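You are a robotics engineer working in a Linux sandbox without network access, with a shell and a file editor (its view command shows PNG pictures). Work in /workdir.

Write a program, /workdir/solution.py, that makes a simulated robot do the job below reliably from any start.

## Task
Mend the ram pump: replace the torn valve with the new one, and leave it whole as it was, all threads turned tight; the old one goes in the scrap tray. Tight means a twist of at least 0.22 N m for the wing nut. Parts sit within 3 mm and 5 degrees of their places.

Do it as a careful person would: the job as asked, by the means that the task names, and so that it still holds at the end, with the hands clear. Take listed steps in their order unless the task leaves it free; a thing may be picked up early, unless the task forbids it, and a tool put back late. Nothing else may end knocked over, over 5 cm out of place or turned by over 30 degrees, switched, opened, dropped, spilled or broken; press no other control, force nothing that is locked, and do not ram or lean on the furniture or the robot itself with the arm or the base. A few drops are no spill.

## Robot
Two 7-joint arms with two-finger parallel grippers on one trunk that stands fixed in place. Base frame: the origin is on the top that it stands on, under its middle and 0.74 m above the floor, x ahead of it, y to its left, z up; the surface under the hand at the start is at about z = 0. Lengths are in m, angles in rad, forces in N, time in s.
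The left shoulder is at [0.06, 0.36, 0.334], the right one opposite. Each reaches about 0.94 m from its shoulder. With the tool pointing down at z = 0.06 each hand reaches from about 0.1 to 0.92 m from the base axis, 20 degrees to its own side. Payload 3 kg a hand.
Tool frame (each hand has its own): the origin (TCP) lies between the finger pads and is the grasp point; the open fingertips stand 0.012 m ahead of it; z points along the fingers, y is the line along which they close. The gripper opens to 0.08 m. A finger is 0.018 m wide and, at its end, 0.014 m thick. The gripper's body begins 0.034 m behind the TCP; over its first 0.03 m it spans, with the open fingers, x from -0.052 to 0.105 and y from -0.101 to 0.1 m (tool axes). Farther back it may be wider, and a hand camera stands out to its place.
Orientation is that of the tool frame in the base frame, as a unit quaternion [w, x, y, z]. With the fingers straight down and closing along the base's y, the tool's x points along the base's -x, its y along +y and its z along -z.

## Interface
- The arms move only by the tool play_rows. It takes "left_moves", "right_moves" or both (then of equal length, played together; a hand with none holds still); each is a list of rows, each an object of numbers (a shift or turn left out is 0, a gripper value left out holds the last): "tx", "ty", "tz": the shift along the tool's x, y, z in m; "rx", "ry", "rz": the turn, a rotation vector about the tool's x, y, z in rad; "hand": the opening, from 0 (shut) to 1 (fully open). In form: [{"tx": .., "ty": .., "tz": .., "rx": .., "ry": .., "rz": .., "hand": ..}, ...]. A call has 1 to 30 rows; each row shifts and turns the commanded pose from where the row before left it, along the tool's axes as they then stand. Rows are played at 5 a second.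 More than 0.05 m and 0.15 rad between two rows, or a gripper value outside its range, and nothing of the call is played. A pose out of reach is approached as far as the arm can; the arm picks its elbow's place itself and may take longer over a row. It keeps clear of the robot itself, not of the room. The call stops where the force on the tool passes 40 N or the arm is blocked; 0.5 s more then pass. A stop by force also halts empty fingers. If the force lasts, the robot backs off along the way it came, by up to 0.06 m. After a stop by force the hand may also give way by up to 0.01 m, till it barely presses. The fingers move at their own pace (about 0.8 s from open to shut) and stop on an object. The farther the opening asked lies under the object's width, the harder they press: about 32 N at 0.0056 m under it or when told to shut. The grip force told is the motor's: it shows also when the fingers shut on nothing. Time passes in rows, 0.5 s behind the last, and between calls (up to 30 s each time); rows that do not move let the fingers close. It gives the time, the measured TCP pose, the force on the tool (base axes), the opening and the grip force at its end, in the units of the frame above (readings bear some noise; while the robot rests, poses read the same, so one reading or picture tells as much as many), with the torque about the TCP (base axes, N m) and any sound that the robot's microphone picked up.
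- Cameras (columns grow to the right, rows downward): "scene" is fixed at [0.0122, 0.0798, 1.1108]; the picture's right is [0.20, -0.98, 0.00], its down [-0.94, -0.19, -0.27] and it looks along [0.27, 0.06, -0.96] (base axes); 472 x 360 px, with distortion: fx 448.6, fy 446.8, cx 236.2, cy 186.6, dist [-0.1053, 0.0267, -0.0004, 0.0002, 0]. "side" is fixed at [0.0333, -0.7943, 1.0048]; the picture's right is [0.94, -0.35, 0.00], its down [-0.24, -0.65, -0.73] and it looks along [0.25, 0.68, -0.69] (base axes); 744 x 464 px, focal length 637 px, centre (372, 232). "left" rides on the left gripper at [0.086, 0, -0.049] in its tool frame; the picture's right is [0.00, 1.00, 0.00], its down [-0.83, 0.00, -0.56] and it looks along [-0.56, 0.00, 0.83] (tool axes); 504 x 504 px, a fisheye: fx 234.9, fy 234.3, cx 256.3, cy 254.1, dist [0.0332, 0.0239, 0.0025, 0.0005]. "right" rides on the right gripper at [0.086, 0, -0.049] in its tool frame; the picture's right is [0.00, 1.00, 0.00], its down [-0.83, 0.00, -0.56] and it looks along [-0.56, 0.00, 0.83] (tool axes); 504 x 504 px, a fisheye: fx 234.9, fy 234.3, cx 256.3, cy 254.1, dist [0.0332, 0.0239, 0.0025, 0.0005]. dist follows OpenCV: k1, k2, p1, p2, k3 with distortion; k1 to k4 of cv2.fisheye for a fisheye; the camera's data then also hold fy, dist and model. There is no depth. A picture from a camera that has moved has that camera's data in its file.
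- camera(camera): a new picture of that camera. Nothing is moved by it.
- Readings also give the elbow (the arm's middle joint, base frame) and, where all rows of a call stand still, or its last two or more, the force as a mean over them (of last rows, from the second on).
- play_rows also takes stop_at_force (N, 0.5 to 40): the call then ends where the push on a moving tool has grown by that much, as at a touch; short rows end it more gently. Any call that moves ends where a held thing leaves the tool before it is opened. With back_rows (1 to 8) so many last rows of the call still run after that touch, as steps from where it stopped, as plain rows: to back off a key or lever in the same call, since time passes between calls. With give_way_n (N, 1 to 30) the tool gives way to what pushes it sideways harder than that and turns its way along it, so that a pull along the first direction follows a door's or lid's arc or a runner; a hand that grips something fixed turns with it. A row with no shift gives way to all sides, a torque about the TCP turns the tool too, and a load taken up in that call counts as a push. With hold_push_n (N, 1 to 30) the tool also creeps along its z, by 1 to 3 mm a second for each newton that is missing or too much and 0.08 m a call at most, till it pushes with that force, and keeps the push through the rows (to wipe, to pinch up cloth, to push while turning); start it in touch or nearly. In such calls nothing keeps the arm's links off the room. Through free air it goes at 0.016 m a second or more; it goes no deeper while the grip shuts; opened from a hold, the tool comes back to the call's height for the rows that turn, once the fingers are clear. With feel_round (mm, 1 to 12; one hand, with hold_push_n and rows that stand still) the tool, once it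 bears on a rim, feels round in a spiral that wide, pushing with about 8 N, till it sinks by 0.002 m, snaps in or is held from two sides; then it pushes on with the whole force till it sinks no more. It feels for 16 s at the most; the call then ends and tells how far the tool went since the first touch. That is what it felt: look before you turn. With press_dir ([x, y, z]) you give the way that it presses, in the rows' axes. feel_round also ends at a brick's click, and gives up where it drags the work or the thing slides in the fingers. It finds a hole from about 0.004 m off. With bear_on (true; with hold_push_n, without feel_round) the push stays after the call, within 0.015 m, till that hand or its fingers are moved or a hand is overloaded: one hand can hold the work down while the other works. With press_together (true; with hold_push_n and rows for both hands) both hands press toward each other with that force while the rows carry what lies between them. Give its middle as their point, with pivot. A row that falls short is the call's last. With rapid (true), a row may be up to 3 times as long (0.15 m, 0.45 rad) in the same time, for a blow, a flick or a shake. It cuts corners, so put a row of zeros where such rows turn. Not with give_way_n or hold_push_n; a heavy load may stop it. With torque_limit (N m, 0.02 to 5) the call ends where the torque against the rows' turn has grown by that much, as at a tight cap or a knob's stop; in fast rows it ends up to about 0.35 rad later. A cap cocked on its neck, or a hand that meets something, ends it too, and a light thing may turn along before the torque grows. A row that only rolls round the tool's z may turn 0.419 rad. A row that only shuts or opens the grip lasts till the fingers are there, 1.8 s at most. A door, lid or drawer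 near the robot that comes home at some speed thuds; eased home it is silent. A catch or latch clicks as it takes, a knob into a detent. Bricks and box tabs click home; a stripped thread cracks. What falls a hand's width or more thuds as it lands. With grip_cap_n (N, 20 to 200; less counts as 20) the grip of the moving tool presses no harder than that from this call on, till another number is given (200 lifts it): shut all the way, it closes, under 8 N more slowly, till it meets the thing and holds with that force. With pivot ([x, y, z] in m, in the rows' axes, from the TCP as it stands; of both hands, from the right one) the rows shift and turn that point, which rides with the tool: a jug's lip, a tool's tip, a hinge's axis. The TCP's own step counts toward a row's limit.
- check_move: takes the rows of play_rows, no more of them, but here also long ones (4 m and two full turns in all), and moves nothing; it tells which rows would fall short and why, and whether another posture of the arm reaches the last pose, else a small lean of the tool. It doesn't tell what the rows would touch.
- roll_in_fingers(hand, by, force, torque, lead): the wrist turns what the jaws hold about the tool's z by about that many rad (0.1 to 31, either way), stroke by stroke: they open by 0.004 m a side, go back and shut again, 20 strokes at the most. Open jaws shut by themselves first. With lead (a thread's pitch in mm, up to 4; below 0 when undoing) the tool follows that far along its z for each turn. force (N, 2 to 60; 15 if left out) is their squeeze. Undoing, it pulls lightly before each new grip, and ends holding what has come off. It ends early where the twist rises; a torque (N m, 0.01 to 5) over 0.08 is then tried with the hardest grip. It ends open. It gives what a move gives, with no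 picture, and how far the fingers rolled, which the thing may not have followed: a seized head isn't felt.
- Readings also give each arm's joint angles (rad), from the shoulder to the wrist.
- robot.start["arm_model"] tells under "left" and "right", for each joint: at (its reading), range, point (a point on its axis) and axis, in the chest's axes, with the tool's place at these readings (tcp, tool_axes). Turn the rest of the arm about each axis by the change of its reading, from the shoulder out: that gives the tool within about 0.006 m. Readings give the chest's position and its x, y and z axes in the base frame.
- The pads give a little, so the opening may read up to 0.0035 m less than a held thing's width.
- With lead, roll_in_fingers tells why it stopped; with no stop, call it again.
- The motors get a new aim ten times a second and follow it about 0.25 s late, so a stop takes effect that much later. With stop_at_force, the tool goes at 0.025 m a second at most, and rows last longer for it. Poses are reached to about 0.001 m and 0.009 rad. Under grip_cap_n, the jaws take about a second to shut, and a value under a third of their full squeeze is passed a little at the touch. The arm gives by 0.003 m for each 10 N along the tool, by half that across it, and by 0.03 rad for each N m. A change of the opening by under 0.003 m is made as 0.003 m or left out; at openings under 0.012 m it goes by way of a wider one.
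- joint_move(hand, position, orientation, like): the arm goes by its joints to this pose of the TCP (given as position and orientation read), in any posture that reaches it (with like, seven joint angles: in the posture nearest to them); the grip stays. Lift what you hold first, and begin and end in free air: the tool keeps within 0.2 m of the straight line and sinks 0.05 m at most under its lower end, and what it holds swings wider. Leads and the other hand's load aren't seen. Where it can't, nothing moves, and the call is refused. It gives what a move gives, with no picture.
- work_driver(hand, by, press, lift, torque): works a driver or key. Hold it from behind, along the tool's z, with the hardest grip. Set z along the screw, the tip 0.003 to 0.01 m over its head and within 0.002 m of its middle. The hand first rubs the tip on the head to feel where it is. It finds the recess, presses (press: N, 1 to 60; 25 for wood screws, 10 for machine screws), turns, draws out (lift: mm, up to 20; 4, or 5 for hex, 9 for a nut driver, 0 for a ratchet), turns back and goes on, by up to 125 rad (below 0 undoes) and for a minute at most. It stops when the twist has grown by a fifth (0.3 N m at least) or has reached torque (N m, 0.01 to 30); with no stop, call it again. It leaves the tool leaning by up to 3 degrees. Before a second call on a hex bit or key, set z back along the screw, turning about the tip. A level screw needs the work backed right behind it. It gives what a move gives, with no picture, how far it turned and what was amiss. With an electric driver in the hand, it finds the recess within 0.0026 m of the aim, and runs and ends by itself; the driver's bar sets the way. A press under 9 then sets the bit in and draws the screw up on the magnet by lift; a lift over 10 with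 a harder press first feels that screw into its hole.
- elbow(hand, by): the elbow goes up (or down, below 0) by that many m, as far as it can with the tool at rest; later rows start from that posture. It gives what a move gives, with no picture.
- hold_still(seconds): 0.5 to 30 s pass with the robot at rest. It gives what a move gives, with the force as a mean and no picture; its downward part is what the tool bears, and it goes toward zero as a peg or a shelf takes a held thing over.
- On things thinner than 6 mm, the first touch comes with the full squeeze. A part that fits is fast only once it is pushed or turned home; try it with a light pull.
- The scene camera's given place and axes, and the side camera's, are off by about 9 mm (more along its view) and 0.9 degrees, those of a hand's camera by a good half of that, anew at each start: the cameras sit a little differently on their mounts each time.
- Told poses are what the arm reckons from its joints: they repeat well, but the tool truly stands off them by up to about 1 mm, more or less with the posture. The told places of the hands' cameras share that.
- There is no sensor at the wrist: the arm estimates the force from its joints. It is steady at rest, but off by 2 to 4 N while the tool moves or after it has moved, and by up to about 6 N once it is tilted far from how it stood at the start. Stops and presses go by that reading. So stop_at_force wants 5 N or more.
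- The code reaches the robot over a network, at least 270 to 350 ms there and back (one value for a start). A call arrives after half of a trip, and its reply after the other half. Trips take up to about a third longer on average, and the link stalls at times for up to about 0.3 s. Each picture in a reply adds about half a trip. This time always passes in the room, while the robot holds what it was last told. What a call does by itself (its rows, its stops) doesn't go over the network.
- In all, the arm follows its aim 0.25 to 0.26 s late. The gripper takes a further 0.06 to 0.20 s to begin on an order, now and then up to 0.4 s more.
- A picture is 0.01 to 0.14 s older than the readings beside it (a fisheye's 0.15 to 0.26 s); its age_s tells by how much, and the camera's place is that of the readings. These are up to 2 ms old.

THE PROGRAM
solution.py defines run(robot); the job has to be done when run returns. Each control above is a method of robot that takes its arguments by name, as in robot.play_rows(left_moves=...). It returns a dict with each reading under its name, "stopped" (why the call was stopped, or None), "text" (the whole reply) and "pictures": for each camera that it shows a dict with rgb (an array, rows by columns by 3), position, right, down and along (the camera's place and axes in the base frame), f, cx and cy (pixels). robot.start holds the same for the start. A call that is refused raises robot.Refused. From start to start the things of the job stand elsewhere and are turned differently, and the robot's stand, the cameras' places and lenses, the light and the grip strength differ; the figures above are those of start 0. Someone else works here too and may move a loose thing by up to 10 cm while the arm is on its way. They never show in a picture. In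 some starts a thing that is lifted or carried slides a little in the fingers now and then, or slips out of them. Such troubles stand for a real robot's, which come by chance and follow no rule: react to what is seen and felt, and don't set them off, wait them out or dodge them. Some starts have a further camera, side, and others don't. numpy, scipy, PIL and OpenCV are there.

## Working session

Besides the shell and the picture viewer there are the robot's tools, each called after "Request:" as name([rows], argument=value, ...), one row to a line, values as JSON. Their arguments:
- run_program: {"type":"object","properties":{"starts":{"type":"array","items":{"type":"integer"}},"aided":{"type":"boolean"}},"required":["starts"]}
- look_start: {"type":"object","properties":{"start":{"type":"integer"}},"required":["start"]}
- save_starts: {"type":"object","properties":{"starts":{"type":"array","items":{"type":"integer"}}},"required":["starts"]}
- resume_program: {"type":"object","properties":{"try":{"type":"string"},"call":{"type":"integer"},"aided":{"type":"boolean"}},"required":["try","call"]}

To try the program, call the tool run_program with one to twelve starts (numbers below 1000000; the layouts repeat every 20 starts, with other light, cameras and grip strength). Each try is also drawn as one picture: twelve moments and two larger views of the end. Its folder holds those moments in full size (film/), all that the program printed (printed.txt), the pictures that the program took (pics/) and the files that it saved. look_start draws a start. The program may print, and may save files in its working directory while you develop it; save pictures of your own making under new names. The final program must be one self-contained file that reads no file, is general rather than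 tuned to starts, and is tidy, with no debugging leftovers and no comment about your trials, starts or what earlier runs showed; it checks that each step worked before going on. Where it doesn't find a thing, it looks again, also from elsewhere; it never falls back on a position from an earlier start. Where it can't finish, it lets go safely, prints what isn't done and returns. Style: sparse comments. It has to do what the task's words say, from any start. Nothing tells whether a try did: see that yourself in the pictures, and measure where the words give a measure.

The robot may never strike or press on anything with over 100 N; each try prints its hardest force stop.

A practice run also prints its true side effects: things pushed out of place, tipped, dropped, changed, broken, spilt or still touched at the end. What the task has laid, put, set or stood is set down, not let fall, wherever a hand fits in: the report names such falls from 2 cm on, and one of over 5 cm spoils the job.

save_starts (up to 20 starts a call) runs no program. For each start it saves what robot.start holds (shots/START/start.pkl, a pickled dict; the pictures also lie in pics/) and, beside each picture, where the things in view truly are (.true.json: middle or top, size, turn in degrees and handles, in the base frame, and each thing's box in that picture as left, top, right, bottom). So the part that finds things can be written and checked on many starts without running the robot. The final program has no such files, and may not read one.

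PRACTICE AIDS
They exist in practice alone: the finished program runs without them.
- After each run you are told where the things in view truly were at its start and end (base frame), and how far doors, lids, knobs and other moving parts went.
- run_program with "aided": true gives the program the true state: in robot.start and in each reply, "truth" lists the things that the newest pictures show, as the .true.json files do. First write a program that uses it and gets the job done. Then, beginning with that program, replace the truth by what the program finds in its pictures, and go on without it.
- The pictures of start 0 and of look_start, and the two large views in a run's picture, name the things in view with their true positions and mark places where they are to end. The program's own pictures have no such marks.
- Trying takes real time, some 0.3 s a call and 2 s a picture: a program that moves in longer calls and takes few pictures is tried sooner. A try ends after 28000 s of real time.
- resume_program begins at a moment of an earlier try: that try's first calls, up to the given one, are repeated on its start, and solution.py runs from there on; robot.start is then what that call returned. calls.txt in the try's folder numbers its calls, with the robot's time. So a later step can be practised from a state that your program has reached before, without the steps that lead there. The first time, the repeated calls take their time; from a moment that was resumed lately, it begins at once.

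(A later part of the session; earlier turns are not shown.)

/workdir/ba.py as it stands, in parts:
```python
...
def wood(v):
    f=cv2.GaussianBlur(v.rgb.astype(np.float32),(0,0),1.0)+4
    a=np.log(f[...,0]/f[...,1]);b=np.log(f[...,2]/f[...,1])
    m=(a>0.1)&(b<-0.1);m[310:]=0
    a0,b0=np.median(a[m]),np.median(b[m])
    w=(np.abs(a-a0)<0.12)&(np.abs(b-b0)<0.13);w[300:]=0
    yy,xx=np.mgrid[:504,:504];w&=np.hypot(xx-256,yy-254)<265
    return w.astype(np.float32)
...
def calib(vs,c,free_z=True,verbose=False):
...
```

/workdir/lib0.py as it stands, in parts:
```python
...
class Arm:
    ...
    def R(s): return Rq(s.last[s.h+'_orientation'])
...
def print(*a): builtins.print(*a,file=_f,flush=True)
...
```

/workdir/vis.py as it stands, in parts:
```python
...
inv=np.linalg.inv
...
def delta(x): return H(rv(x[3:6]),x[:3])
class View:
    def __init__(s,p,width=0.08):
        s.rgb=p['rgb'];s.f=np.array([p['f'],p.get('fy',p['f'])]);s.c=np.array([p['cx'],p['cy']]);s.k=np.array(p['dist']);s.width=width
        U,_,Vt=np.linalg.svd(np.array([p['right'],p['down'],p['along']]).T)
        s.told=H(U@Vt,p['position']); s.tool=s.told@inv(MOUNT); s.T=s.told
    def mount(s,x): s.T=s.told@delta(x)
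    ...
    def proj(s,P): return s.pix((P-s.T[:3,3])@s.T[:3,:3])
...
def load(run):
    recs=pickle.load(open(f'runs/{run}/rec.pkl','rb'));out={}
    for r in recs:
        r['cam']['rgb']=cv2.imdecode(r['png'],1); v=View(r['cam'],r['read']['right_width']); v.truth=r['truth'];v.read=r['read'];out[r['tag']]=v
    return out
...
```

```bash
cd /workdir && mkdir -p src && cat > src/a_head.py <<'E'
"""Mends the ram pump: nuts, yoke and dome off, valve changed, everything back on and tight."""
import itertools

import cv2
import numpy as np
from numpy.linalg import inv, norm
from scipy import ndimage
from scipy.spatial import ConvexHull
from scipy.spatial.transform import Rotation

MM = 0.001
DEG = np.pi / 180
UP = np.array([0.0, 0.0, 1.0])


class Trouble(Exception):
    """A step did not work out."""


# ---------------------------------------------------------------- geometry

def frame(p=(0, 0, 0), turn=(0, 0, 0)):
    T = np.eye(4)
    turn = np.array(turn, float)
    T[:3, :3] = cv2.Rodrigues(turn)[0] if turn.ndim == 1 else turn
    T[:3, 3] = p
    return T


def spin(angle):
    return frame(turn=(0, 0, angle))


def shifted(T, by):
    return frame(by) @ T


def apply(T, P):
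    return np.asarray(P, float) @ T[:3, :3].T + T[:3, 3]


def rotvec(R):
    return Rotation.from_matrix(R[:3, :3]).as_rotvec()


def wrap(angle, period=2 * np.pi):
    return (angle + period / 2) % period - period / 2


def swing(a, b):
    """The least turn from direction a to direction b."""
    axis = np.cross(a, b)
    return axis / max(norm(axis), 1e-9) * np.arctan2(norm(axis), a @ b)


def heading(T):
    return np.arctan2(T[1, 0], T[0, 0])


def tilt(T):
    return np.arccos(np.clip(T[2, 2], -1, 1))


DOWN = frame(turn=(0, np.pi, 0))


def tool_at(p, yaw, lean=0.0):
    """Fingers down; a positive lean about the closing line raises the camera's side."""
    return frame(p, (0, 0, yaw)) @ DOWN @ frame(turn=(0, lean, 0))

E
cat > /tmp/a.py <<'E'
import sys;sys.path.insert(0,'/workdir')
from vis import *
import glob
def chroma(v):
    f=cv2.GaussianBlur(v.rgb.astype(np.float32),(0,0),0.8)+4
    a=np.log(f[...,0]/f[...,1]);b=np.log(f[...,2]/f[...,1]);L=np.log(f[...,1])
    m=(a>0.1)&(b<-0.1);m[310:]=0
    return np.dstack([a,b,L]),np.array([np.median(a[m]),np.median(b[m]),np.median(L[m])]),m
for run in sorted(glob.glob('runs/015*')):
    V=load(run[5:]);tr={t['name']:t for v in V.values() for t in v.truth}
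    def samp(k,P):
        v=V[k];c,c0,m=chroma(v);u=v.proj(np.array(P)).round().astype(int).reshape(-1,2).clip(0,503);return np.median(c[u[:,1],u[:,0]],0)-c0
    g=lambda n:np.array(tr[n].get('centre',tr[n].get('top')))
    a=np.arange(12)*np.pi/6;ring=np.c_[np.cos(a),np.sin(a),0*a]
    c,c0,m=chroma(V['s1'])
    f=lambda x:'(%5.2f %5.2f %5.2f)'%tuple(x)
    print(run[-3:],f(c0),f(chroma(V['c90'])[1]),'valve',f(samp('s2',g('new valve')+ring*0.012-[0,0,0.007])),'tray',f(samp('s1',g('ram scrap')+ring*0.025)),'yoke',f(samp('c0',g('yoke bar')+[0,0.025,0.005]+ring*0.005)),'dome',f(samp('c0',g('air dome')+[-0.028,0,0]+ring*0.005)),'oil',f(samp('s1',g('tin oiler')+[0,0,-0.03]+ring*0.02)),'nut',f(samp('c0',g('wing nut')+ring*0.006)))
E
python3 /tmp/a.py
```

```text
101 ( 0.24 -0.33  4.75) ( 0.25 -0.34  4.79) valve ( 0.58 -0.12 -0.61) tray (-0.15  0.20  0.04) yoke (-0.07  0.11 -0.20) dome ( 0.67 -0.07 -1.00) oil ( 0.07 -0.58 -0.07) nut ( 0.19 -0.66 -0.83)
103 ( 0.22 -0.29  4.77) ( 0.22 -0.27  4.60) valve ( 0.56 -0.14 -1.03) tray (-0.18  0.22  0.29) yoke (-0.07  0.08 -0.09) dome ( 0.69 -0.04 -0.84) oil ( 0.06 -0.52 -0.15) nut ( 0.26 -1.10 -0.71)
104 ( 0.23 -0.29  4.70) ( 0.23 -0.28  4.59) valve ( 0.23 -0.08 -0.46) tray (-0.22  0.30  0.29) yoke (-0.08  0.09 -0.33) dome ( 0.67 -0.01 -0.91) oil ( 0.07 -0.49 -0.22) nut ( 0.02 -0.05 -0.67)
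105 ( 0.23 -0.29  4.76) ( 0.24 -0.29  4.78) valve ( 0.24 -0.04 -0.33) tray (-0.17  0.21  0.18) yoke (-0.08  0.10 -0.16) dome ( 0.69 -0.06 -0.85) oil ( 0.05 -0.61  0.00) nut ( 0.11 -0.69 -0.65)
106 ( 0.26 -0.27  4.73) ( 0.27 -0.27  4.63) valve ( 0.28 -0.08 -0.31) tray (-0.15  0.20 -0.10) yoke (-0.06  0.08 -0.32) dome ( 0.67 -0.02 -0.88) oil ( 0.06 -0.48 -0.14) nut ( 0.23 -0.74 -0.60)
108 ( 0.17 -0.28  4.80) ( 0.19 -0.28  4.59) valve ( 0.29 -0.04 -0.49) tray (-0.18  0.23  0.07) yoke (-0.09  0.11 -0.22) dome ( 0.71 -0.09 -0.94) oil ( 0.06 -0.51 -0.04) nut ( 0.21 -0.91 -0.85)
110 ( 0.26 -0.29  4.55) ( 0.26 -0.29  4.44) valve ( 0.14  0.01 -0.38) tray (-0.17  0.21  0.17) yoke (-0.07  0.07 -0.23) dome ( 0.69 -0.01 -0.86) oil ( 0.06 -0.59 -0.04) nut ( 0.18 -0.67 -0.64)
112 ( 0.26 -0.30  4.86) ( 0.28 -0.31  4.68) valve ( 0.53 -0.08 -0.74) tray (-0.17  0.22  0.31) yoke (-0.07  0.09 -0.18) dome ( 0.70 -0.04 -0.98) oil ( 0.07 -0.62 -0.01) nut ( 0.05 -0.08 -0.68)
114 ( 0.21 -0.30  4.70) ( 0.22 -0.29  4.58) valve ( 0.56 -0.15 -0.64) tray (-0.16  0.20  0.06) yoke (-0.08  0.09 -0.13) dome ( 0.72 -0.05 -0.93) oil ( 0.08 -0.49 -0.19) nut ( 0.21 -0.87 -0.71)
115 ( 0.25 -0.30  4.70) ( 0.26 -0.30  4.62) valve ( 0.65 -0.13 -0.72) tray (-0.16  0.19 -0.04) yoke (-0.06  0.09 -0.27) dome ( 0.69 -0.06 -0.98) oil ( 0.08 -0.52 -0.18) nut ( 0.26 -0.97 -0.87)
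117 ( 0.20 -0.26  4.76) ( 0.21 -0.26  4.58) valve ( 0.56 -0.18 -0.98) tray (-0.17  0.21  0.02) yoke (-0.09  0.11 -0.20) dome ( 0.68 -0.10 -1.01) oil ( 0.06 -0.57 -0.14) nut ( 0.18 -0.88 -0.79)
118 ( 0.20 -0.20  4.97) ( 0.21 -0.19  4.66) valve ( 0.15 -0.00 -0.44) tray (-0.17  0.22  0.09) yoke (-0.08  0.11 -0.17) dome ( 0.67 -0.06 -0.91) oil ( 0.05 -0.53 -0.04) nut ( 0.14 -0.68 -0.74)
```

```bash
cd /workdir && cat > /tmp/a.py <<'E'
import sys;sys.path.insert(0,'/workdir')
from vis import *
def cls(v):
    f=cv2.GaussianBlur(v.rgb.astype(np.float32),(0,0),0.8)+4
    a=np.log(f[...,0]/f[...,1]);b=np.log(f[...,2]/f[...,1])
    m=(a>0.1)&(b<-0.1);m[310:]=0
    a0,b0=np.median(a[m]),np.median(b[m]);a=a-a0;b=b-b0
    grey=(b-a)/(a0-b0)
    o=np.zeros((504,504,3),np.uint8)
    o[(abs(a)<0.12)&(grey<0.22)&(b>-0.2)]=(40,70,100)
    o[grey>0.22]=(130,130,130);o[grey>0.5]=(230,230,230)
    o[a-b<-0.2-0.0]=o[a-b<-0.2]
    o[a<-0.45]=(0,200,0);o[(a>0.3)&(a+b>0.15)]=(0,0,255);o[(b<-0.3)&(a+b<-0.2)&(a>-0.2)]=(0,220,220)
    return o
ims=[]
for s in [110,118,101]:
    V=load(f'015_start{s}')
    ims.append(np.hstack([cv2.resize(i[:400],None,fx=0.75,fy=0.75,interpolation=cv2.INTER_AREA) for i in (cls(V['s1']),cls(V['s2']),V['s3'].rgb[...,::-1],cls(V['s3']))]))
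cv2.imwrite('m0.png',np.vstack(ims))
E
python3 /tmp/a.py
```

```text
(no output)
```

View /workdir/m0.png

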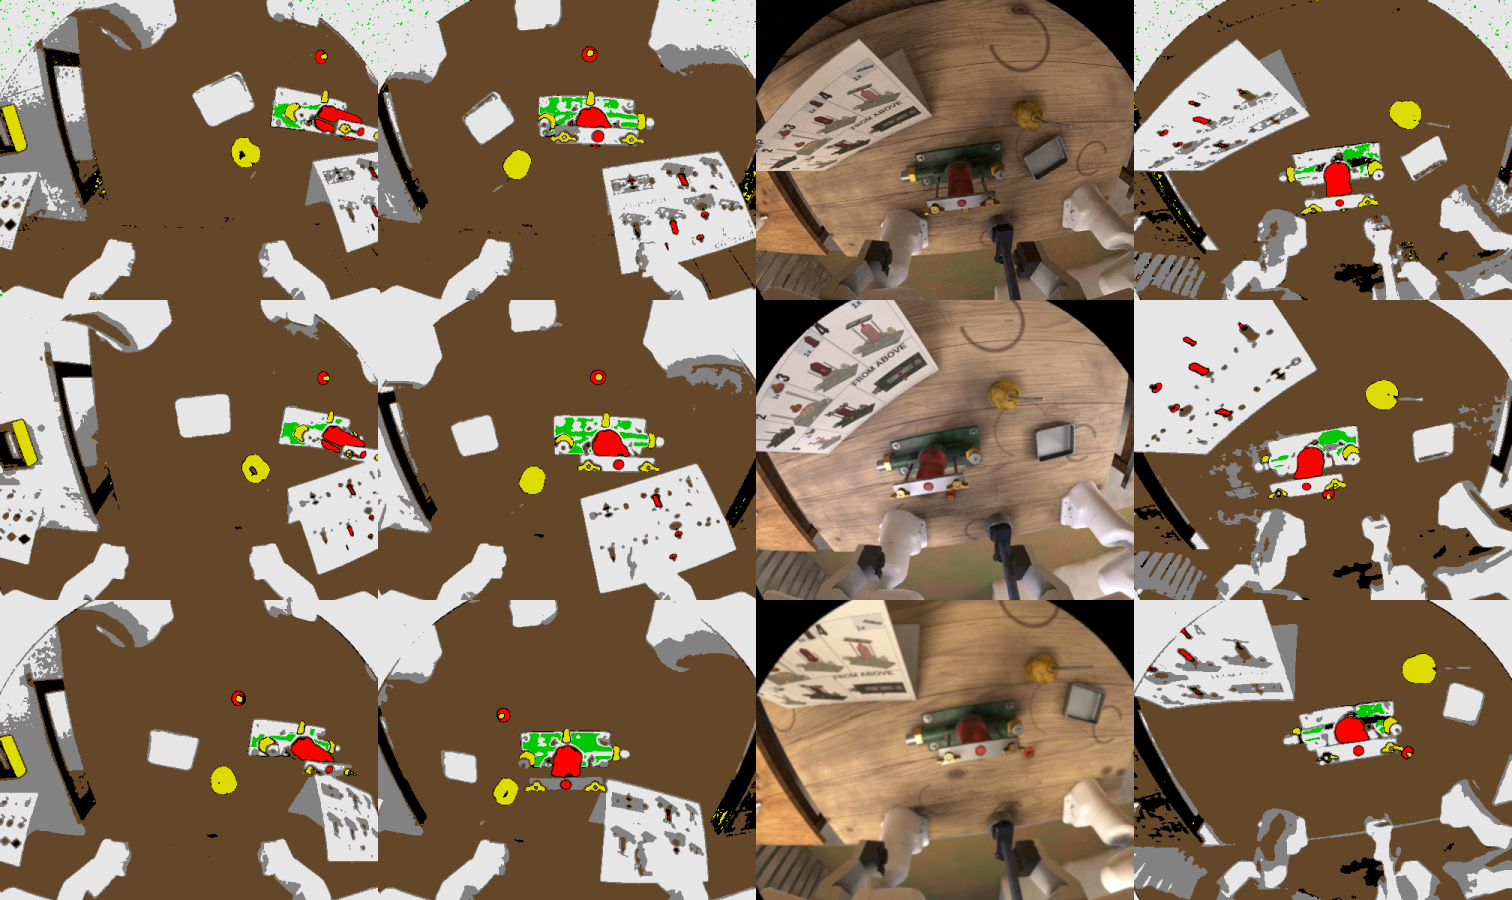

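```bash
cd /workdir && cat > src/b_shapes.py <<'E'

# ---------------------------------------------------------------- shapes (in mm, origin under the middle)

def ring(r, z, x=0.0, n=24):
    a = np.arange(n) * 2 * np.pi / n
    return np.c_[x + r * np.cos(a), r * np.sin(a), np.full(n, z)]


def lathe(*profile, x=0.0):
    return np.vstack([ring(r * 1.005, z, x) for r, z in profile])


def box(xs, ys, zs):
    return np.array(list(itertools.product(xs, ys, zs)), float)


class Shape:
    """Convex solids, and further lines given as (points, outward normal)."""

    def __init__(self, solids, lines=(), step=1.0):
        self.solids, self.lines = solids, list(lines)
        self.planes, edges = [], []
        for corners in solids:
            hull = ConvexHull(corners)
            self.planes.append(np.unique(hull.equations.round(6), axis=0) * [1, 1, 1, MM])
            normals = hull.equations[:, :3]
            for i, face in enumerate(hull.simplices):
                for k, j in enumerate(hull.neighbors[i]):
                    if j > i and normals[i] @ normals[j] < 0.99999:
                        edges.append((*corners[np.delete(face, k)], normals[i], normals[j], normals[i] @ normals[j] < 0.8))
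        for points, normal in lines:
            points = np.array(points, float)
            edges += [(a, b, normal, normal, True) for a, b in zip(points, points[1:])]
        rows = []
        for a, b, left, right, sharp in edges:
            length = norm(b - a)
            n = max(1, round(length / step))
            rows += [np.r_[(a + t * (b - a)) * MM, (b - a) / length, left, right, sharp, length * MM / n]
                     for t in (np.arange(n) + 0.5) / n]
        self.rows = np.array(rows)
        self.points = self.rows[:, :3]

    def hides(self, P, eye):
        hidden = np.zeros(len(P), bool)
        for planes in self.planes:
            a = P @ planes[:, :3].T + planes[:, 3] + 0.2 * MM
            b = planes[:, :3] @ eye + planes[:, 3] + 0.2 * MM
            t = a / (a - b + 1e-12)
            enter = np.where((a > 0) & (b <= 0), t, 0).max(1)
            leave = np.where((a <= 0) & (b > 0), t, 1).min(1)
            hidden |= (enter < leave) & ~((a > 0) & (b > 0)).any(1)
        return hidden

    def edges(self, eye):
        """Points, directions and lengths of the edges that show from the eye."""
        rows = self.rows
        left, right = (((eye - self.points) * rows[:, k:k + 3]).sum(1) > 0 for k in (6, 9))
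        rows = rows[(left != right) | (left & (rows[:, 12] > 0))]
        rows = rows[~self.hides(rows[:, :3], eye)]
        return rows[:, :3], rows[:, 3:6], rows[:, 13]


def hole(r, z, x=0.0, side=1):
    points = ring(r, z, x)
    return np.vstack([points, points[:1]]), side * UP


def raised(shape, z):
    return ([corners + z * UP for corners in shape.solids],
            [(points + z * UP, normal) for points, normal in shape.lines])


STUD_X, SEAT_Z, YOKE_Z, NUT_Z, STUD_TOP = 55, 70, 182, 192, 202.5
WING = ((6, 1), (19.7, 10.5), (19.7, 21), (12.3, 21), (6, 8.7))
NUT = Shape([lathe((8.3, 0), (8.2, 11))]
            + [np.array([(s * r, y, z) for r, z in WING for y in (-1.5, 1.5)]) for s in (1, -1)],
            [hole(3.8, 11), hole(3.8, 0, side=-1)], 0.7)
VALVE = Shape([lathe((18, 0), (18, 3.9)), lathe((7.6, 3.9), (7.6, 21.8))],
              [hole(3.2, 21.8), hole(3.2, 0, side=-1)], 0.8)
YOKE = Shape([box((-70, 70), (-15, 15), (0, 10))],
             [hole(r, z, x, side) for r, x in ((4.75, -STUD_X), (9.6, 0), (4.75, STUD_X))
              for z, side in ((10, 1), (0, -1))], 1.2)
DOME = Shape([lathe((35.3, 0), (35.3, 5.3)),
              lathe((28.8, 5.3), (28.8, 92.6), (26.2, 102), (19.5, 108), (12.7, 112)),
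              lathe((8.8, 112), (8.8, 122), (7, 124))], step=1.5)
STUDS = [lathe((4, 12), (4, STUD_TOP - 1), (3, STUD_TOP), x=x) for x in (-STUD_X, STUD_X)]
SEAT = Shape([lathe((40, -11.5), (40, 0)), lathe((25.6, 0), (25.6, 5)), lathe((3, 0), (3, 22.5), (1.5, 24.5))],
             [hole(21.3, 5)])
PUMP = Shape(raised(YOKE, YOKE_Z)[0] + raised(DOME, SEAT_Z)[0]
             + [lathe((8.3, NUT_Z), (8.2, NUT_Z + 11), x=x) for x in (-STUD_X, STUD_X)],
             raised(YOKE, YOKE_Z)[1], 1.5)
RIM = [(x + 8 * np.cos(a), y + 8 * np.sin(a)) for k, (x, y) in enumerate(((56, 41), (-56, 41), (-56, -41), (56, -41)))
       for a in (k + np.linspace(0, 1, 4)) * np.pi / 2]
TRAY = Shape([], [([(x, y, 28) for x, y in RIM + RIM[:1]], UP)], 3)


def finger_solids(width):
    a = width / MM / 2 - 0.3
    solids = []
    for s in (1, -1):
        solids += [box((-9.5, 9.5), (s * a, s * (a + 14.5)), (-6.5, 11.5)),
                   np.vstack([box((-9.5, 9.5), (s * (a + 8), s * (a + 14.5)), [-6]),
                              box((-11, 11), (s * (a + 16), s * (a + 27)), [-30])])]
    return Shape(solids, step=6)


def finger_lines(width):
    a = width / MM / 2
    lines = (((9, 3, 9.3), (9, 11, 9.3)), ((9, 9.5, 8), (9, 9.6, -4)),
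             ((7, 8.5, -6), (-7, 8.5, -6)), ((-8.2, 2, -6), (-8.2, 7, -6)))
    return Shape([], [([(x, s * (a + y), z) for x, y, z in line], -UP) for line in lines for s in (1, -1)], 0.8)

E
cat > src/c_vision.py <<'E'

# ---------------------------------------------------------------- vision

MOUNT = frame((0.0861, 0, -0.0489), np.array([[0, 1, 0], [-0.8271, 0, -0.562], [-0.562, 0, 0.8271]]).T)


def sample(image, uv, how=cv2.INTER_LINEAR):
    flat = uv.reshape(-1, 2).astype(np.float32)
    rows = -(-len(flat) // 1024)
    out = cv2.remap(image, np.resize(flat, (max(rows, 1), 1024, 2)), None, how)
    return out.reshape(-1, *image.shape[2:])[:len(flat)].reshape(*uv.shape[:-1], *image.shape[2:])


class View:
    """One picture of the hand's fisheye camera."""

    def __init__(self, picture, width, mount):
        self.focal = np.array([picture['f'], picture.get('fy', picture['f'])])
        self.centre = np.array([picture['cx'], picture['cy']])
        self.dist = list(picture['dist'][:4])
        axes = Rotation.from_matrix(np.array([picture[k] for k in ('right', 'down', 'along')]).T).as_matrix()
        self.tool = frame(picture['position'], axes) @ inv(MOUNT)
        self.mount, self.width, self.fingers = mount, width, finger_solids(width)
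        rgb = cv2.GaussianBlur(picture['rgb'].astype(np.float32), (0, 0), 0.7)
        r, g, b = np.moveaxis(np.sqrt(rgb / 255 + 0.01), 2, 0)
        self.features = np.dstack([(r + g + b) / 3, 2.5 * (r - g), 2.5 * (b - (r + g) / 2)])
        v, u = np.indices(r.shape)
        self.inside = (np.hypot(u - self.centre[0], v - self.centre[1]) < 262) & (v < 400)
        self.open = self.inside & (v < 305)
        self.tints = self.classify(rgb + 4)
        self.grain = {}

    def classify(self, rgb):
        """Colour masks, judged against the colour of the table's wood."""
        a, b = np.log(rgb[..., 0] / rgb[..., 1]), np.log(rgb[..., 2] / rgb[..., 1])
        brown = self.open & (a > 0.08) & (a < 0.5) & (b < -0.1) & (b > -0.6)
        a0, b0 = (np.median(a[brown]), np.median(b[brown])) if brown.sum() > 500 else (0.23, -0.29)
        a, b = a - a0, b - b0
        pale = (b - a) / (a0 - b0)
        masks = dict(wood=(abs(a) < 0.14) & (pale < 0.22) & (b > -0.22),
                     red=(a > 0.3) & (a + b > 0.15),
                     brass=(b < -0.3) & (a + b < -0.2) & (a > -0.2),
                     grey=(pale > 0.22) & (a > -0.38))
        return {name: (mask & self.inside).astype(np.float32) for name, mask in masks.items()}

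    @property
    def camera(self):
        return self.tool @ self.mount

    def pixels(self, Q):
        r = np.maximum(np.hypot(Q[..., 0], Q[..., 1]), 1e-9)
        angle = np.minimum(np.arctan2(r, Q[..., 2]), 1.5)
        radius = angle * np.polyval(self.dist[::-1] + [1], angle * angle)
        return Q[..., :2] * (radius / r)[..., None] * self.focal + self.centre

    def project(self, P):
        return self.pixels(apply(inv(self.camera), P))

    def contour(self, shape, T, screens=None):
        """The shape's visible edges at pose T: points, pixels, normals and weights."""
        eye = self.camera[:3, 3]
        P, along, length = shape.edges(apply(inv(T), eye))
        placed = apply(T, P)
        uv = self.project(placed)
        keep = sample(self.inside.astype(np.float32), uv) > 0.99
        for screen, pose in [] if screens is None else [(self.fingers, self.tool), *screens]:
            keep &= ~screen.hides(apply(inv(pose), placed), apply(inv(pose), eye))
        tangent = (self.project(apply(T, P + 1e-4 * along)) - uv) * 1e4
        scale = norm(tangent, axis=1) + 1e-9
        normal = tangent[:, ::-1] * [-1, 1] / scale[:, None]
        return P[keep], uv[keep], normal[keep], np.minimum(scale * length, 3)[keep]

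    def support(self, uv, normal, blur):
        """How clearly an edge with this normal runs through each pixel, from -1 to 1."""
        if blur not in self.grain:
            gx, gy = (cv2.Sobel(self.features, cv2.CV_32F, *order, scale=0.25) for order in ((1, 0), (0, 1)))
            grain = np.dstack([(gx * gx - gy * gy).sum(2), (2 * gx * gy).sum(2)])
            grain /= (gx * gx + gy * gy).sum(2)[..., None] + 0.06 ** 2
            self.grain[blur] = cv2.GaussianBlur(grain, (0, 0), blur)
        nx, ny = normal.T
        return (sample(self.grain[blur], uv) * np.c_[nx * nx - ny * ny, 2 * nx * ny]).sum(-1)

    def snap(self, uv, normal, radius):
        """The nearest clear edge along each normal, and its weight."""
        s = np.arange(-2 * radius - 3, 2 * radius + 4) / 2
        profile = sample(self.features, uv[:, None] + normal[:, None] * s[:, None], cv2.INTER_CUBIC)
        slope, s = norm(profile[:, 4:] - profile[:, :-4], axis=2), s[3:-3]
        before, peak, after = slope[:, :-2], slope[:, 1:-1], slope[:, 2:]
        score = ((peak >= before) & (peak > after)) * np.minimum(peak, 0.12) * np.exp(-(s / radius) ** 2)
        best = np.arange(len(uv)), score.argmax(1)
        before, peak, after, found = before[best], peak[best], after[best], score[best] > 0
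        offset = s[best[1]] + found * 0.25 * (after - before) / np.maximum(2 * peak - before - after, 1e-6)
        return uv + normal * offset[:, None], found * np.clip((peak - 0.02) / 0.05, 0, 1)


def adjust(sights, spread, radii=(3, 2, 2, 1.5, 1.5)):
    """Least squares on edges. A sight is (view, shape, pose as a function of x, screens); x has this prior spread."""
    x = np.zeros(len(spread))
    for radius in radii:
        slopes, misses, weights = [], [], []
        for view, shape, pose, screens in sights:
            P, uv, normal, length = view.contour(shape, pose(x * spread), screens)
            edge, clear = view.snap(uv, normal, radius)
            moved = [view.project(apply(pose((x + 0.01 * e) * spread), P)) for e in np.eye(len(x))]
            slopes.append(np.array([((m - uv) * normal).sum(1) / 0.01 for m in moved]).T)
            misses.append(((uv - edge) * normal).sum(1))
            weights.append(clear * length)
        J, miss, weight = (np.concatenate(k) for k in (slopes, misses, weights))
        step = np.zeros(len(x))
        for _ in range(6):
            Jw = J.T * 0.2 * weight / (1 + ((miss + J @ step) / (0.35 * radius)) ** 2)
            step = -np.linalg.solve(Jw @ J + np.eye(len(x)), Jw @ miss + x)
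        x += step
    return x * spread


def refine(views, shape, T, spread, screens=(), about=None):
    """Fits a pose. The spread (mm along and degrees round the axes of the frame `about`) says how free it is."""
    about = frame(T[:3, 3]) if about is None else about
    rest = inv(about) @ T

    def pose(x):
        return about @ frame(x[:3], x[3:]) @ rest
    return pose(adjust([(view, shape, pose, screens) for view in views], np.array(spread) * np.repeat([MM, DEG], 3)))


def match(views, shape, T, screens=(), shifts=np.zeros((1, 3)), blur=0.5):
    """The mean edge support of the shape at pose T, for each shift of it."""
    total, count = np.zeros(len(shifts)), 10.0
    for view in views:
        P, _, normal, weight = view.contour(shape, T, screens)
        some = slice(None, None, 1 + len(P) * len(shifts) // 60000)
        total += view.support(view.project(apply(T, P[some]) + shifts[:, None]), normal[some], blur) @ weight[some]
        count += weight[some].sum()
    return total / count


def grid(step, *reach):
    return box(*(np.arange(-(r // step), r // step + 1) * step for r in reach)) * MM


def search(views, shape, poses, shifts, refit, screens=(), blur=1.5, tries=4):
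    """Tries each pose at each shift and refits the likeliest. Returns the best pose and its support."""
    scores = np.array([match(views, shape, T, screens, shifts, blur) for T in poses])
    found = []
    for _ in range(tries):
        i, k = np.unravel_index(scores.argmax(), scores.shape)
        T = refit(shifted(poses[i], shifts[k]))
        found.append((T, match(views, shape, T, screens)[0]))
        scores[i, norm(shifts - shifts[k], axis=1) < 3.1 * MM] = -1
    return max(found, key=lambda pair: pair[1])


def share(views, tint, P):
    """The share of the views that have P in their open part and see this tint there."""
    seen = count = 0.0
    for view in views:
        uv = view.project(P)
        inside = sample(view.open.astype(np.float32), uv)
        seen, count = seen + inside * sample(view.tints[tint], uv), count + inside
    return seen / np.maximum(count, 1)


def calibrate(views, pump=None):
    """Corrects the camera's mount, which all views share, by the fingers and, if given, the pump."""
    mount = views[0].mount
    fingers = [finger_lines(view.width) for view in views]
    if pump is None:
        shifts = grid(1, 12, 12, 12)
        score = sum(match([v], lines, v.tool, None, shifts @ v.tool[:3, :3].T, 1.0) for v, lines in zip(views, fingers))
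        mount[:3, 3] -= shifts[score.argmax()]

    def seen(view, T):
        return lambda x: view.tool @ inv(frame(x[:3], x[3:6])) @ inv(view.tool) @ T(x)

    def body(x):
        return pump @ frame(x[6:9], x[9] * UP)
    sights = [(v, lines, seen(v, lambda x, v=v: v.tool), None) for v, lines in zip(views, fingers)]
    sights += [] if pump is None else [(v, PUMP, seen(v, body), ()) for v in views]
    turn = 0.01 * DEG if pump is None else DEG
    x = adjust(sights, np.array([3 * MM] * 3 + [turn] * 3 + [4 * MM] * 3 + [3 * DEG]), (5, 4, 3, 3, 2, 2, 1.5, 1.5))
    mount[:] = frame(x[:3], x[3:6]) @ mount
    return None if pump is None else body(x)

E
cat > dev.py <<'E'
import glob,pickle,sys,time
src=''.join(open(f).read() for f in sorted(glob.glob('/workdir/src/[a-y]_*.py')))
exec(compile(src,'main','exec'))
np.set_printoptions(precision=2,suppress=True,linewidth=200)
def load(run,mount=None):
    mount=MOUNT.copy() if mount is None else mount;out={}
    for r in pickle.load(open(f'/workdir/runs/{run}/rec.pkl','rb')):
        r['cam']['rgb']=cv2.imdecode(r['png'],1); v=View(r['cam'],r['read']['right_width'],mount); v.truth=r['truth'];v.read=r['read'];v.rgb=r['cam']['rgb'];out[r['tag']]=v
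    return out
def truths(V): return {t['name']:t for v in V.values() for t in v.truth}
def pos(t): return np.array(t.get('centre',t.get('top')))
def draw(v,items,c,hw=(60,45),sc=3,gain=1.3):
    u=v.project(np.array(c,float)).astype(int);x,y=np.clip(u-hw,0,504-2*np.array(hw));w,h=2*hw[0],2*hw[1]
    im=cv2.resize(np.clip(v.rgb[y:y+h,x:x+w,::-1]*gain,0,255).astype(np.uint8),None,fx=sc,fy=sc,interpolation=cv2.INTER_CUBIC)
    for sh,T,bl in items:
        for p in (v.contour(sh,T,bl)[1]-[x,y]+0.5)*sc-0.5:
            if 0<=p[0]<im.shape[1]-1 and 0<=p[1]<im.shape[0]-1: im[int(p[1]):int(p[1])+1+(sc>2),int(p[0]):int(p[0])+1+(sc>2)]=(255,255,0)
    return im
def tile(ims,cols,out='/workdir/m0.png'):
    H=max(i.shape[0] for i in ims); W=max(i.shape[1] for i in ims)
    M=np.zeros((H*((len(ims)+cols-1)//cols),W*cols,3),np.uint8)
    for k,i in enumerate(ims): M[k//cols*H:k//cols*H+i.shape[0],k%cols*W:k%cols*W+i.shape[1]]=i
    cv2.imwrite(out,M)
E
cat > t5.py <<'E'
from dev import *
import ba,vis
out={}
for run in sorted(glob.glob('runs/015*')):
    V=load(run[5:]);tr=truths(V);c=pos(tr['yoke bar'])*[1,1,0];t0=time.process_time()
    S=[V[k] for k in ('s1','s2','s3','s4')];calibrate(S);m1=S[0].mount.copy()
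    G=box(np.arange(0.1,0.7,0.004),np.arange(-0.4,0.45,0.004),np.arange(0.09,0.175,0.02)).reshape(150,-1,5,3)
    sc=ndimage.gaussian_filter(share(S,'red',G).mean(2),3);i=np.unravel_index(sc.argmax(),sc.shape);g=G[i][0]*[1,1,0]
    C=[V[k] for k in ('c0','c90','c180')]
    P,q=search(C,PUMP,[frame(g,a*UP) for a in np.arange(0,180,4)*DEG],grid(2,14,14,0),lambda T:refine(C,PUMP,T,(4,4,3,0,0,3)),blur=3,tries=2)
    A=list(V.values());P2=calibrate(A,P);P2=calibrate(A,P2);D=A[0].mount@inv(MOUNT)
    t1=time.process_time()-t0
    W=vis.load(run[5:]);x,n,e=ba.calib(list(W.values()),c);E=MOUNT@vis.delta(x)@inv(MOUNT)
    print(run[-3:],'%.1fs'%t1,'red %.2f'%sc.max(),(g-c)[:2]*1e3,'q %.2f %.2f'%(q,match(C,PUMP,P2)[0]),(P2[:3,3]-c)*1e3,'%.2f'%(heading(P2)/DEG),'mount',D[:3,3]*1e3,rotvec(D)/DEG,'tex-edge',(E-D)[:3,3]*1e3,(rotvec(E)-rotvec(D))/DEG,'tz %.2f'%(x[6]*1e3))
    out[run[5:]]=(A[0].mount,P2)
pickle.dump(out,open('cal15.pkl','wb'))
E
python3 t5.py
```

```text
101 2.1s red 0.67 [ 2. -2.] q 0.67 0.67 [-0.1841 -0.4349  0.1447] 89.89 mount [ 1.3397 -0.7897 -5.0387] [0.0508 0.0674 0.4766] tex-edge [ -0.5595   0.388  -21.1223] [ 0.0032  0.0768 -0.083 ] tz 21.85
103 2.1s red 0.65 [-4. -2.] q 0.68 0.68 [-0.5362 -0.754   0.0412] 90.03 mount [ 0.9309 -1.4714  1.1641] [ 0.1148 -0.1294 -0.323 ] tex-edge [  0.1111   0.4764 -43.5517] [-0.0144  0.0559  0.0324] tz 42.40
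104 2.2s red 0.64 [-8. -2.] q 0.64 0.65 [0.4468 0.3664 0.2844] 90.04 mount [-6.3496 -3.2855 -1.0464] [ 0.2084 -0.2927 -0.2742] tex-edge [ 0.0655 -0.1944 21.6394] [-0.0256  0.0796  0.074 ] tz -20.45
105 2.3s red 0.68 [-8. -4.] q 0.67 0.67 [ 0.2306 -0.4671  0.1975] 90.13 mount [ 5.2598  2.9721 -1.3399] [-0.0077  0.1275  0.4293] tex-edge [ -0.0671  -0.0558 -23.131 ] [-0.0201  0.0539  0.0146] tz 23.59
106 2.2s red 0.67 [2. 0.] q 0.68 0.69 [-0.1367 -0.3671 -0.026 ] 89.96 mount [ 3.0802 -4.77   -9.9641] [ 0.2971 -0.1808 -0.0196] tex-edge [ -0.2701  -0.203  -33.8966] [-0.0455  0.069  -0.0009] tz 33.85
108 2.1s red 0.68 [6. 0.] q 0.67 0.68 [-0.0453 -0.3909  0.0027] 90.04 mount [ 8.9967  3.2129 -9.9842] [-0.2007 -0.0365 -0.5123] tex-edge [  0.0873  -0.3028 -15.964 ] [-0.0702  0.0439  0.0043] tz 15.49
110 2.2s red 0.69 [-10.   0.] q 0.62 0.68 [-0.4858  0.1877 -0.1172] 90.01 mount [ 3.5338 -2.7648 -6.2906] [ 0.5436  0.6703 -0.3335] tex-edge [ -0.0948  -0.1462 -11.0958] [-0.0283  0.0792  0.0731] tz 11.11
112 2.2s red 0.73 [-4. -2.] q 0.64 0.69 [-0.1753 -0.6006 -0.1156] 89.97 mount [-1.0544 -0.8046 -6.8689] [-0.0164  0.8351  0.2379] tex-edge [ 0.44   -0.0792 14.8542] [-0.0163  0.0084  0.0069] tz -15.19
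114 2.0s red 0.60 [-8.  2.] q 0.62 0.69 [-0.2664 -0.4393 -0.3107] 90.00 mount [-1.4562 -7.0355  1.7382] [-0.307  -0.6658  0.7872] tex-edge [-0.301   0.2441  1.8114] [ 0.0372  0.0614 -0.0055] tz -1.42
115 2.2s red 0.66 [2. 2.] q 0.68 0.68 [-0.0649  0.8119 -0.0876] 90.01 mount [-0.4861 -1.4904 -0.5874] [-0.1004 -0.1709  0.0954] tex-edge [-0.8     1.5867 63.3792] [0.1792 0.06   0.0079] tz -64.75
117 2.2s red 0.65 [-4.  2.] q 0.66 0.69 [-0.005   0.9615  0.3337] 90.08 mount [-1.7778  0.1562  5.0069] [-0.4522 -0.1877 -0.1133] tex-edge [-0.35    0.0238 -5.0608] [ 0.0058  0.0817 -0.0885] tz 6.19
118 2.3s red 0.72 [-4. -2.] q 0.67 0.69 [-0.4077 -0.3106  0.1632] 89.97 mount [ 6.8127  2.8844 -5.8405] [-0.1703  0.4526  0.217 ] tex-edge [ -0.1529   0.4306 -13.8336] [ 0.0427  0.0508 -0.0376] tz 14.56
```

```bash
cd /workdir && cat > t6.py <<'E'
from dev import *
CAL=pickle.load(open('cal15.pkl','rb'))
CELL=0.006;XS=np.arange(-0.09,0.75,CELL);YS=np.arange(-0.54,0.6,CELL);ZS=np.arange(0.006,0.29,0.012)
def carve(views):
    P=np.stack(np.meshgrid(XS,YS,ZS,indexing='ij'),-1);solid=np.ones(P.shape[:3],bool)
    for v in views:
        m=cv2.erode(v.tints['wood']*v.open,np.ones((3,3)));m=cv2.morphologyEx(m,cv2.MORPH_OPEN,np.ones((5,5)))
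        solid[solid]=sample(m,v.project(P[solid]))<0.5
    lab,_=ndimage.label(solid);solid&=np.isin(lab,lab[:,:,0])
    return (solid*(ZS+0.008)).max(2)
ims=[]
for run in list(CAL)[1::2]:
    V=load(run,CAL[run][0]);t0=time.process_time();h=carve(list(V.values()));print(time.process_time()-t0)
    im=cv2.applyColorMap((h/0.3*255).astype(np.uint8),cv2.COLORMAP_TURBO)[::-1,::-1]
    ims.append(cv2.resize(im,None,fx=2.6,fy=2.6,interpolation=cv2.INTER_NEAREST))
tile(ims,3)
E
python3 t6.py
```

```text
0.5558549369999999
0.42522119699999994
0.418551361
0.4493002159999997
0.43045617000000025
0.48628432400000055
```

View /workdir/m0.png

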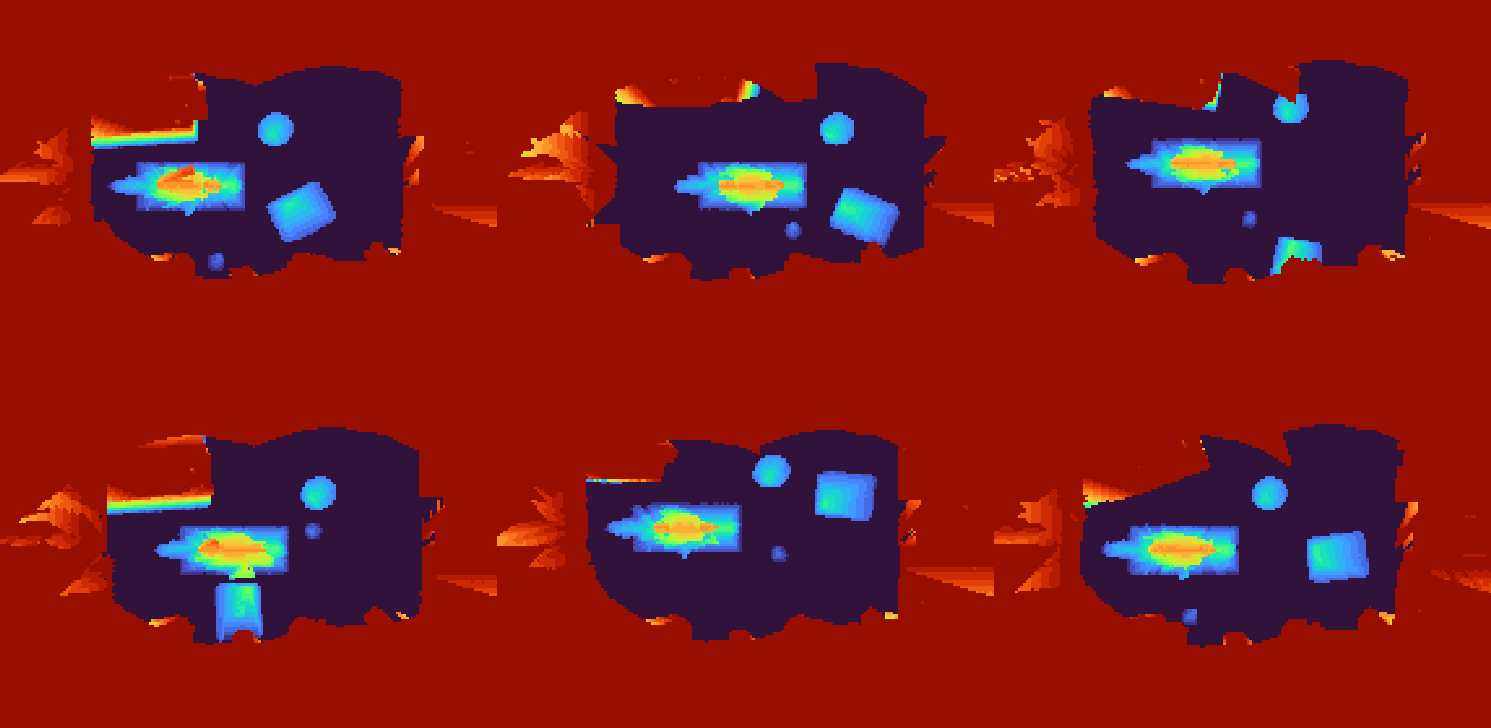

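```bash
cd /workdir && cat > t6.py <<'E'
from dev import *
CAL=pickle.load(open('cal15.pkl','rb'))
CELL=0.006;XS=np.arange(-0.03,0.75,CELL);YS=np.arange(-0.54,0.6,CELL);ZS=np.arange(0.006,0.28,0.012)
def carve(views):
    P=np.stack(np.meshgrid(XS,YS,ZS,indexing='ij'),-1);solid=np.ones(P.shape[:3],bool);seen=np.zeros(solid.shape)
    for v in views:
        m=cv2.erode(v.tints['wood'],np.ones((3,3)));m=cv2.morphologyEx(m,cv2.MORPH_OPEN,np.ones((5,5)))
        w,o=sample(np.dstack([m*v.open,v.open]).astype(np.float32),v.project(P[solid])).T
        seen[solid]+=o;solid[solid]=w<0.5
    solid&=seen>2.5
    lab,_=ndimage.label(solid);solid&=np.isin(lab,lab[:,:,0])
    return (solid*(ZS+0.008)).max(2)
ims=[]
for run in list(CAL)[1::2]:
    V=load(run,CAL[run][0]);t0=time.process_time();h=carve(list(V.values()))
    im=cv2.applyColorMap((h/0.3*255).astype(np.uint8),cv2.COLORMAP_TURBO)[::-1,::-1]
    ims.append(cv2.resize(im,None,fx=2,fy=2,interpolation=cv2.INTER_NEAREST))
tile(ims,3)
E
python3 t6.py
```

```text
(no output)
```

View /workdir/m0.png

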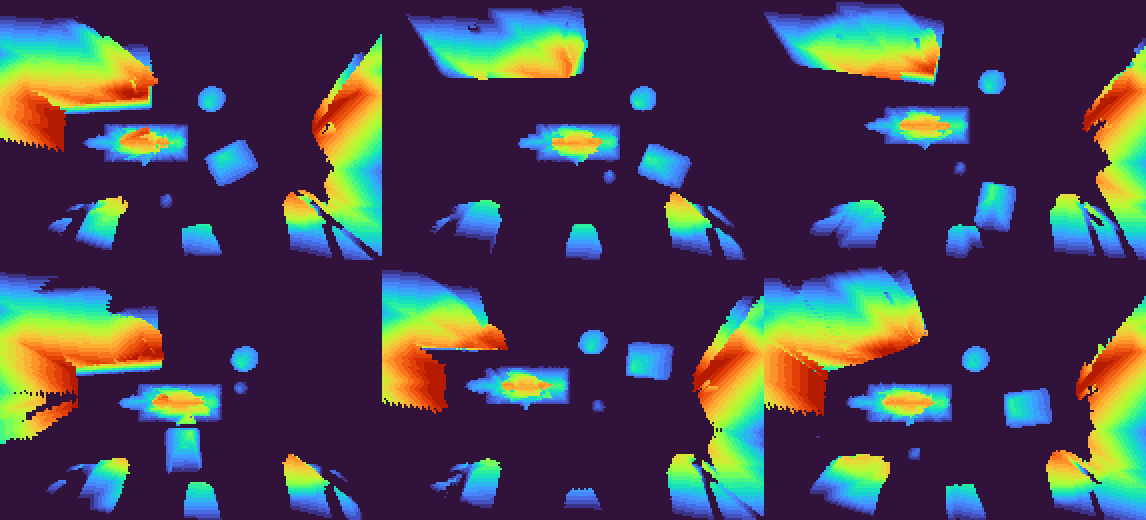

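```bash
cd /workdir && cat > t6.py <<'E'
from dev import *
CAL=pickle.load(open('cal15.pkl','rb'))
CELL=0.006;XS=np.arange(0.06,0.72,CELL);YS=np.arange(-0.48,0.48,CELL);ZS=np.arange(0.006,0.28,0.012)
def carve(views):
    P=np.stack(np.meshgrid(XS,YS,ZS,indexing='ij'),-1);solid=np.ones(P.shape[:3],bool)
    for v in views:
        m=cv2.erode(v.tints['wood'],np.ones((3,3)));m=cv2.morphologyEx(m,cv2.MORPH_OPEN,np.ones((5,5)))
        solid[solid]=sample(m*v.open,v.project(P[solid]))<0.5
    return np.cumprod(solid,2).sum(2)*0.012
ims=[]
for run in list(CAL)[1::2]:
    V=load(run,CAL[run][0]);t0=time.process_time();h=carve(list(V.values()))
    im=cv2.applyColorMap((h/0.3*255).astype(np.uint8),cv2.COLORMAP_TURBO)
    t=truths(V)['leaflet'];T=frame(pos(t),t['yaw']*DEG*UP);c=apply(T,np.array([(1,1,0),(1,-1,0),(-1,-1,0),(-1,1,0)])*np.array(t['size'])/2)
    cv2.polylines(im,[np.c_[(c[:,1]-YS[0])/CELL,(c[:,0]-XS[0])/CELL].round().astype(np.int32)],True,(255,255,255))
    ims.append(cv2.resize(im[::-1,::-1],None,fx=2,fy=2,interpolation=cv2.INTER_NEAREST))
tile(ims,3)
E
python3 t6.py
```

```text
Traceback (most recent call last):
  File "/workdir/t6.py", line 14, in <module>
    t=truths(V)['leaflet'];T=frame(pos(t),t['yaw']*DEG*UP);c=apply(T,np.array([(1,1,0),(1,-1,0),(-1,-1,0),(-1,1,0)])*np.array(t['size'])/2)
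      ~~~~~~~~~^^^^^^^^^^^
KeyError: 'leaflet'
```

View /workdir/m0.png

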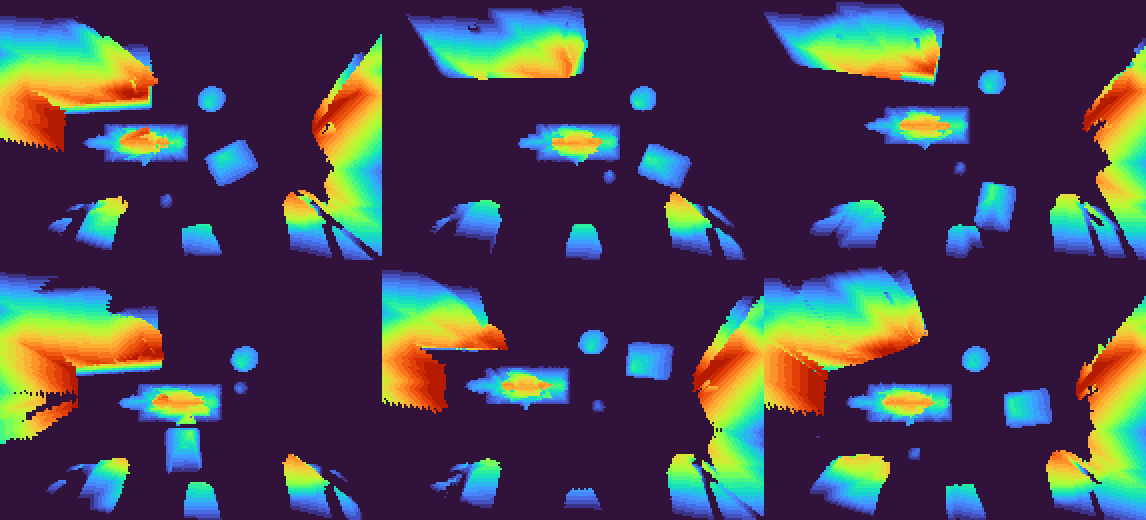

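```bash
cd /workdir && sed -i "s/t=truths(V)\['leaflet'\]/t=truths(V).get('leaflet',truths(V)['yoke bar'])/" t6.py && python3 t6.py
```

```text
(no output)
```

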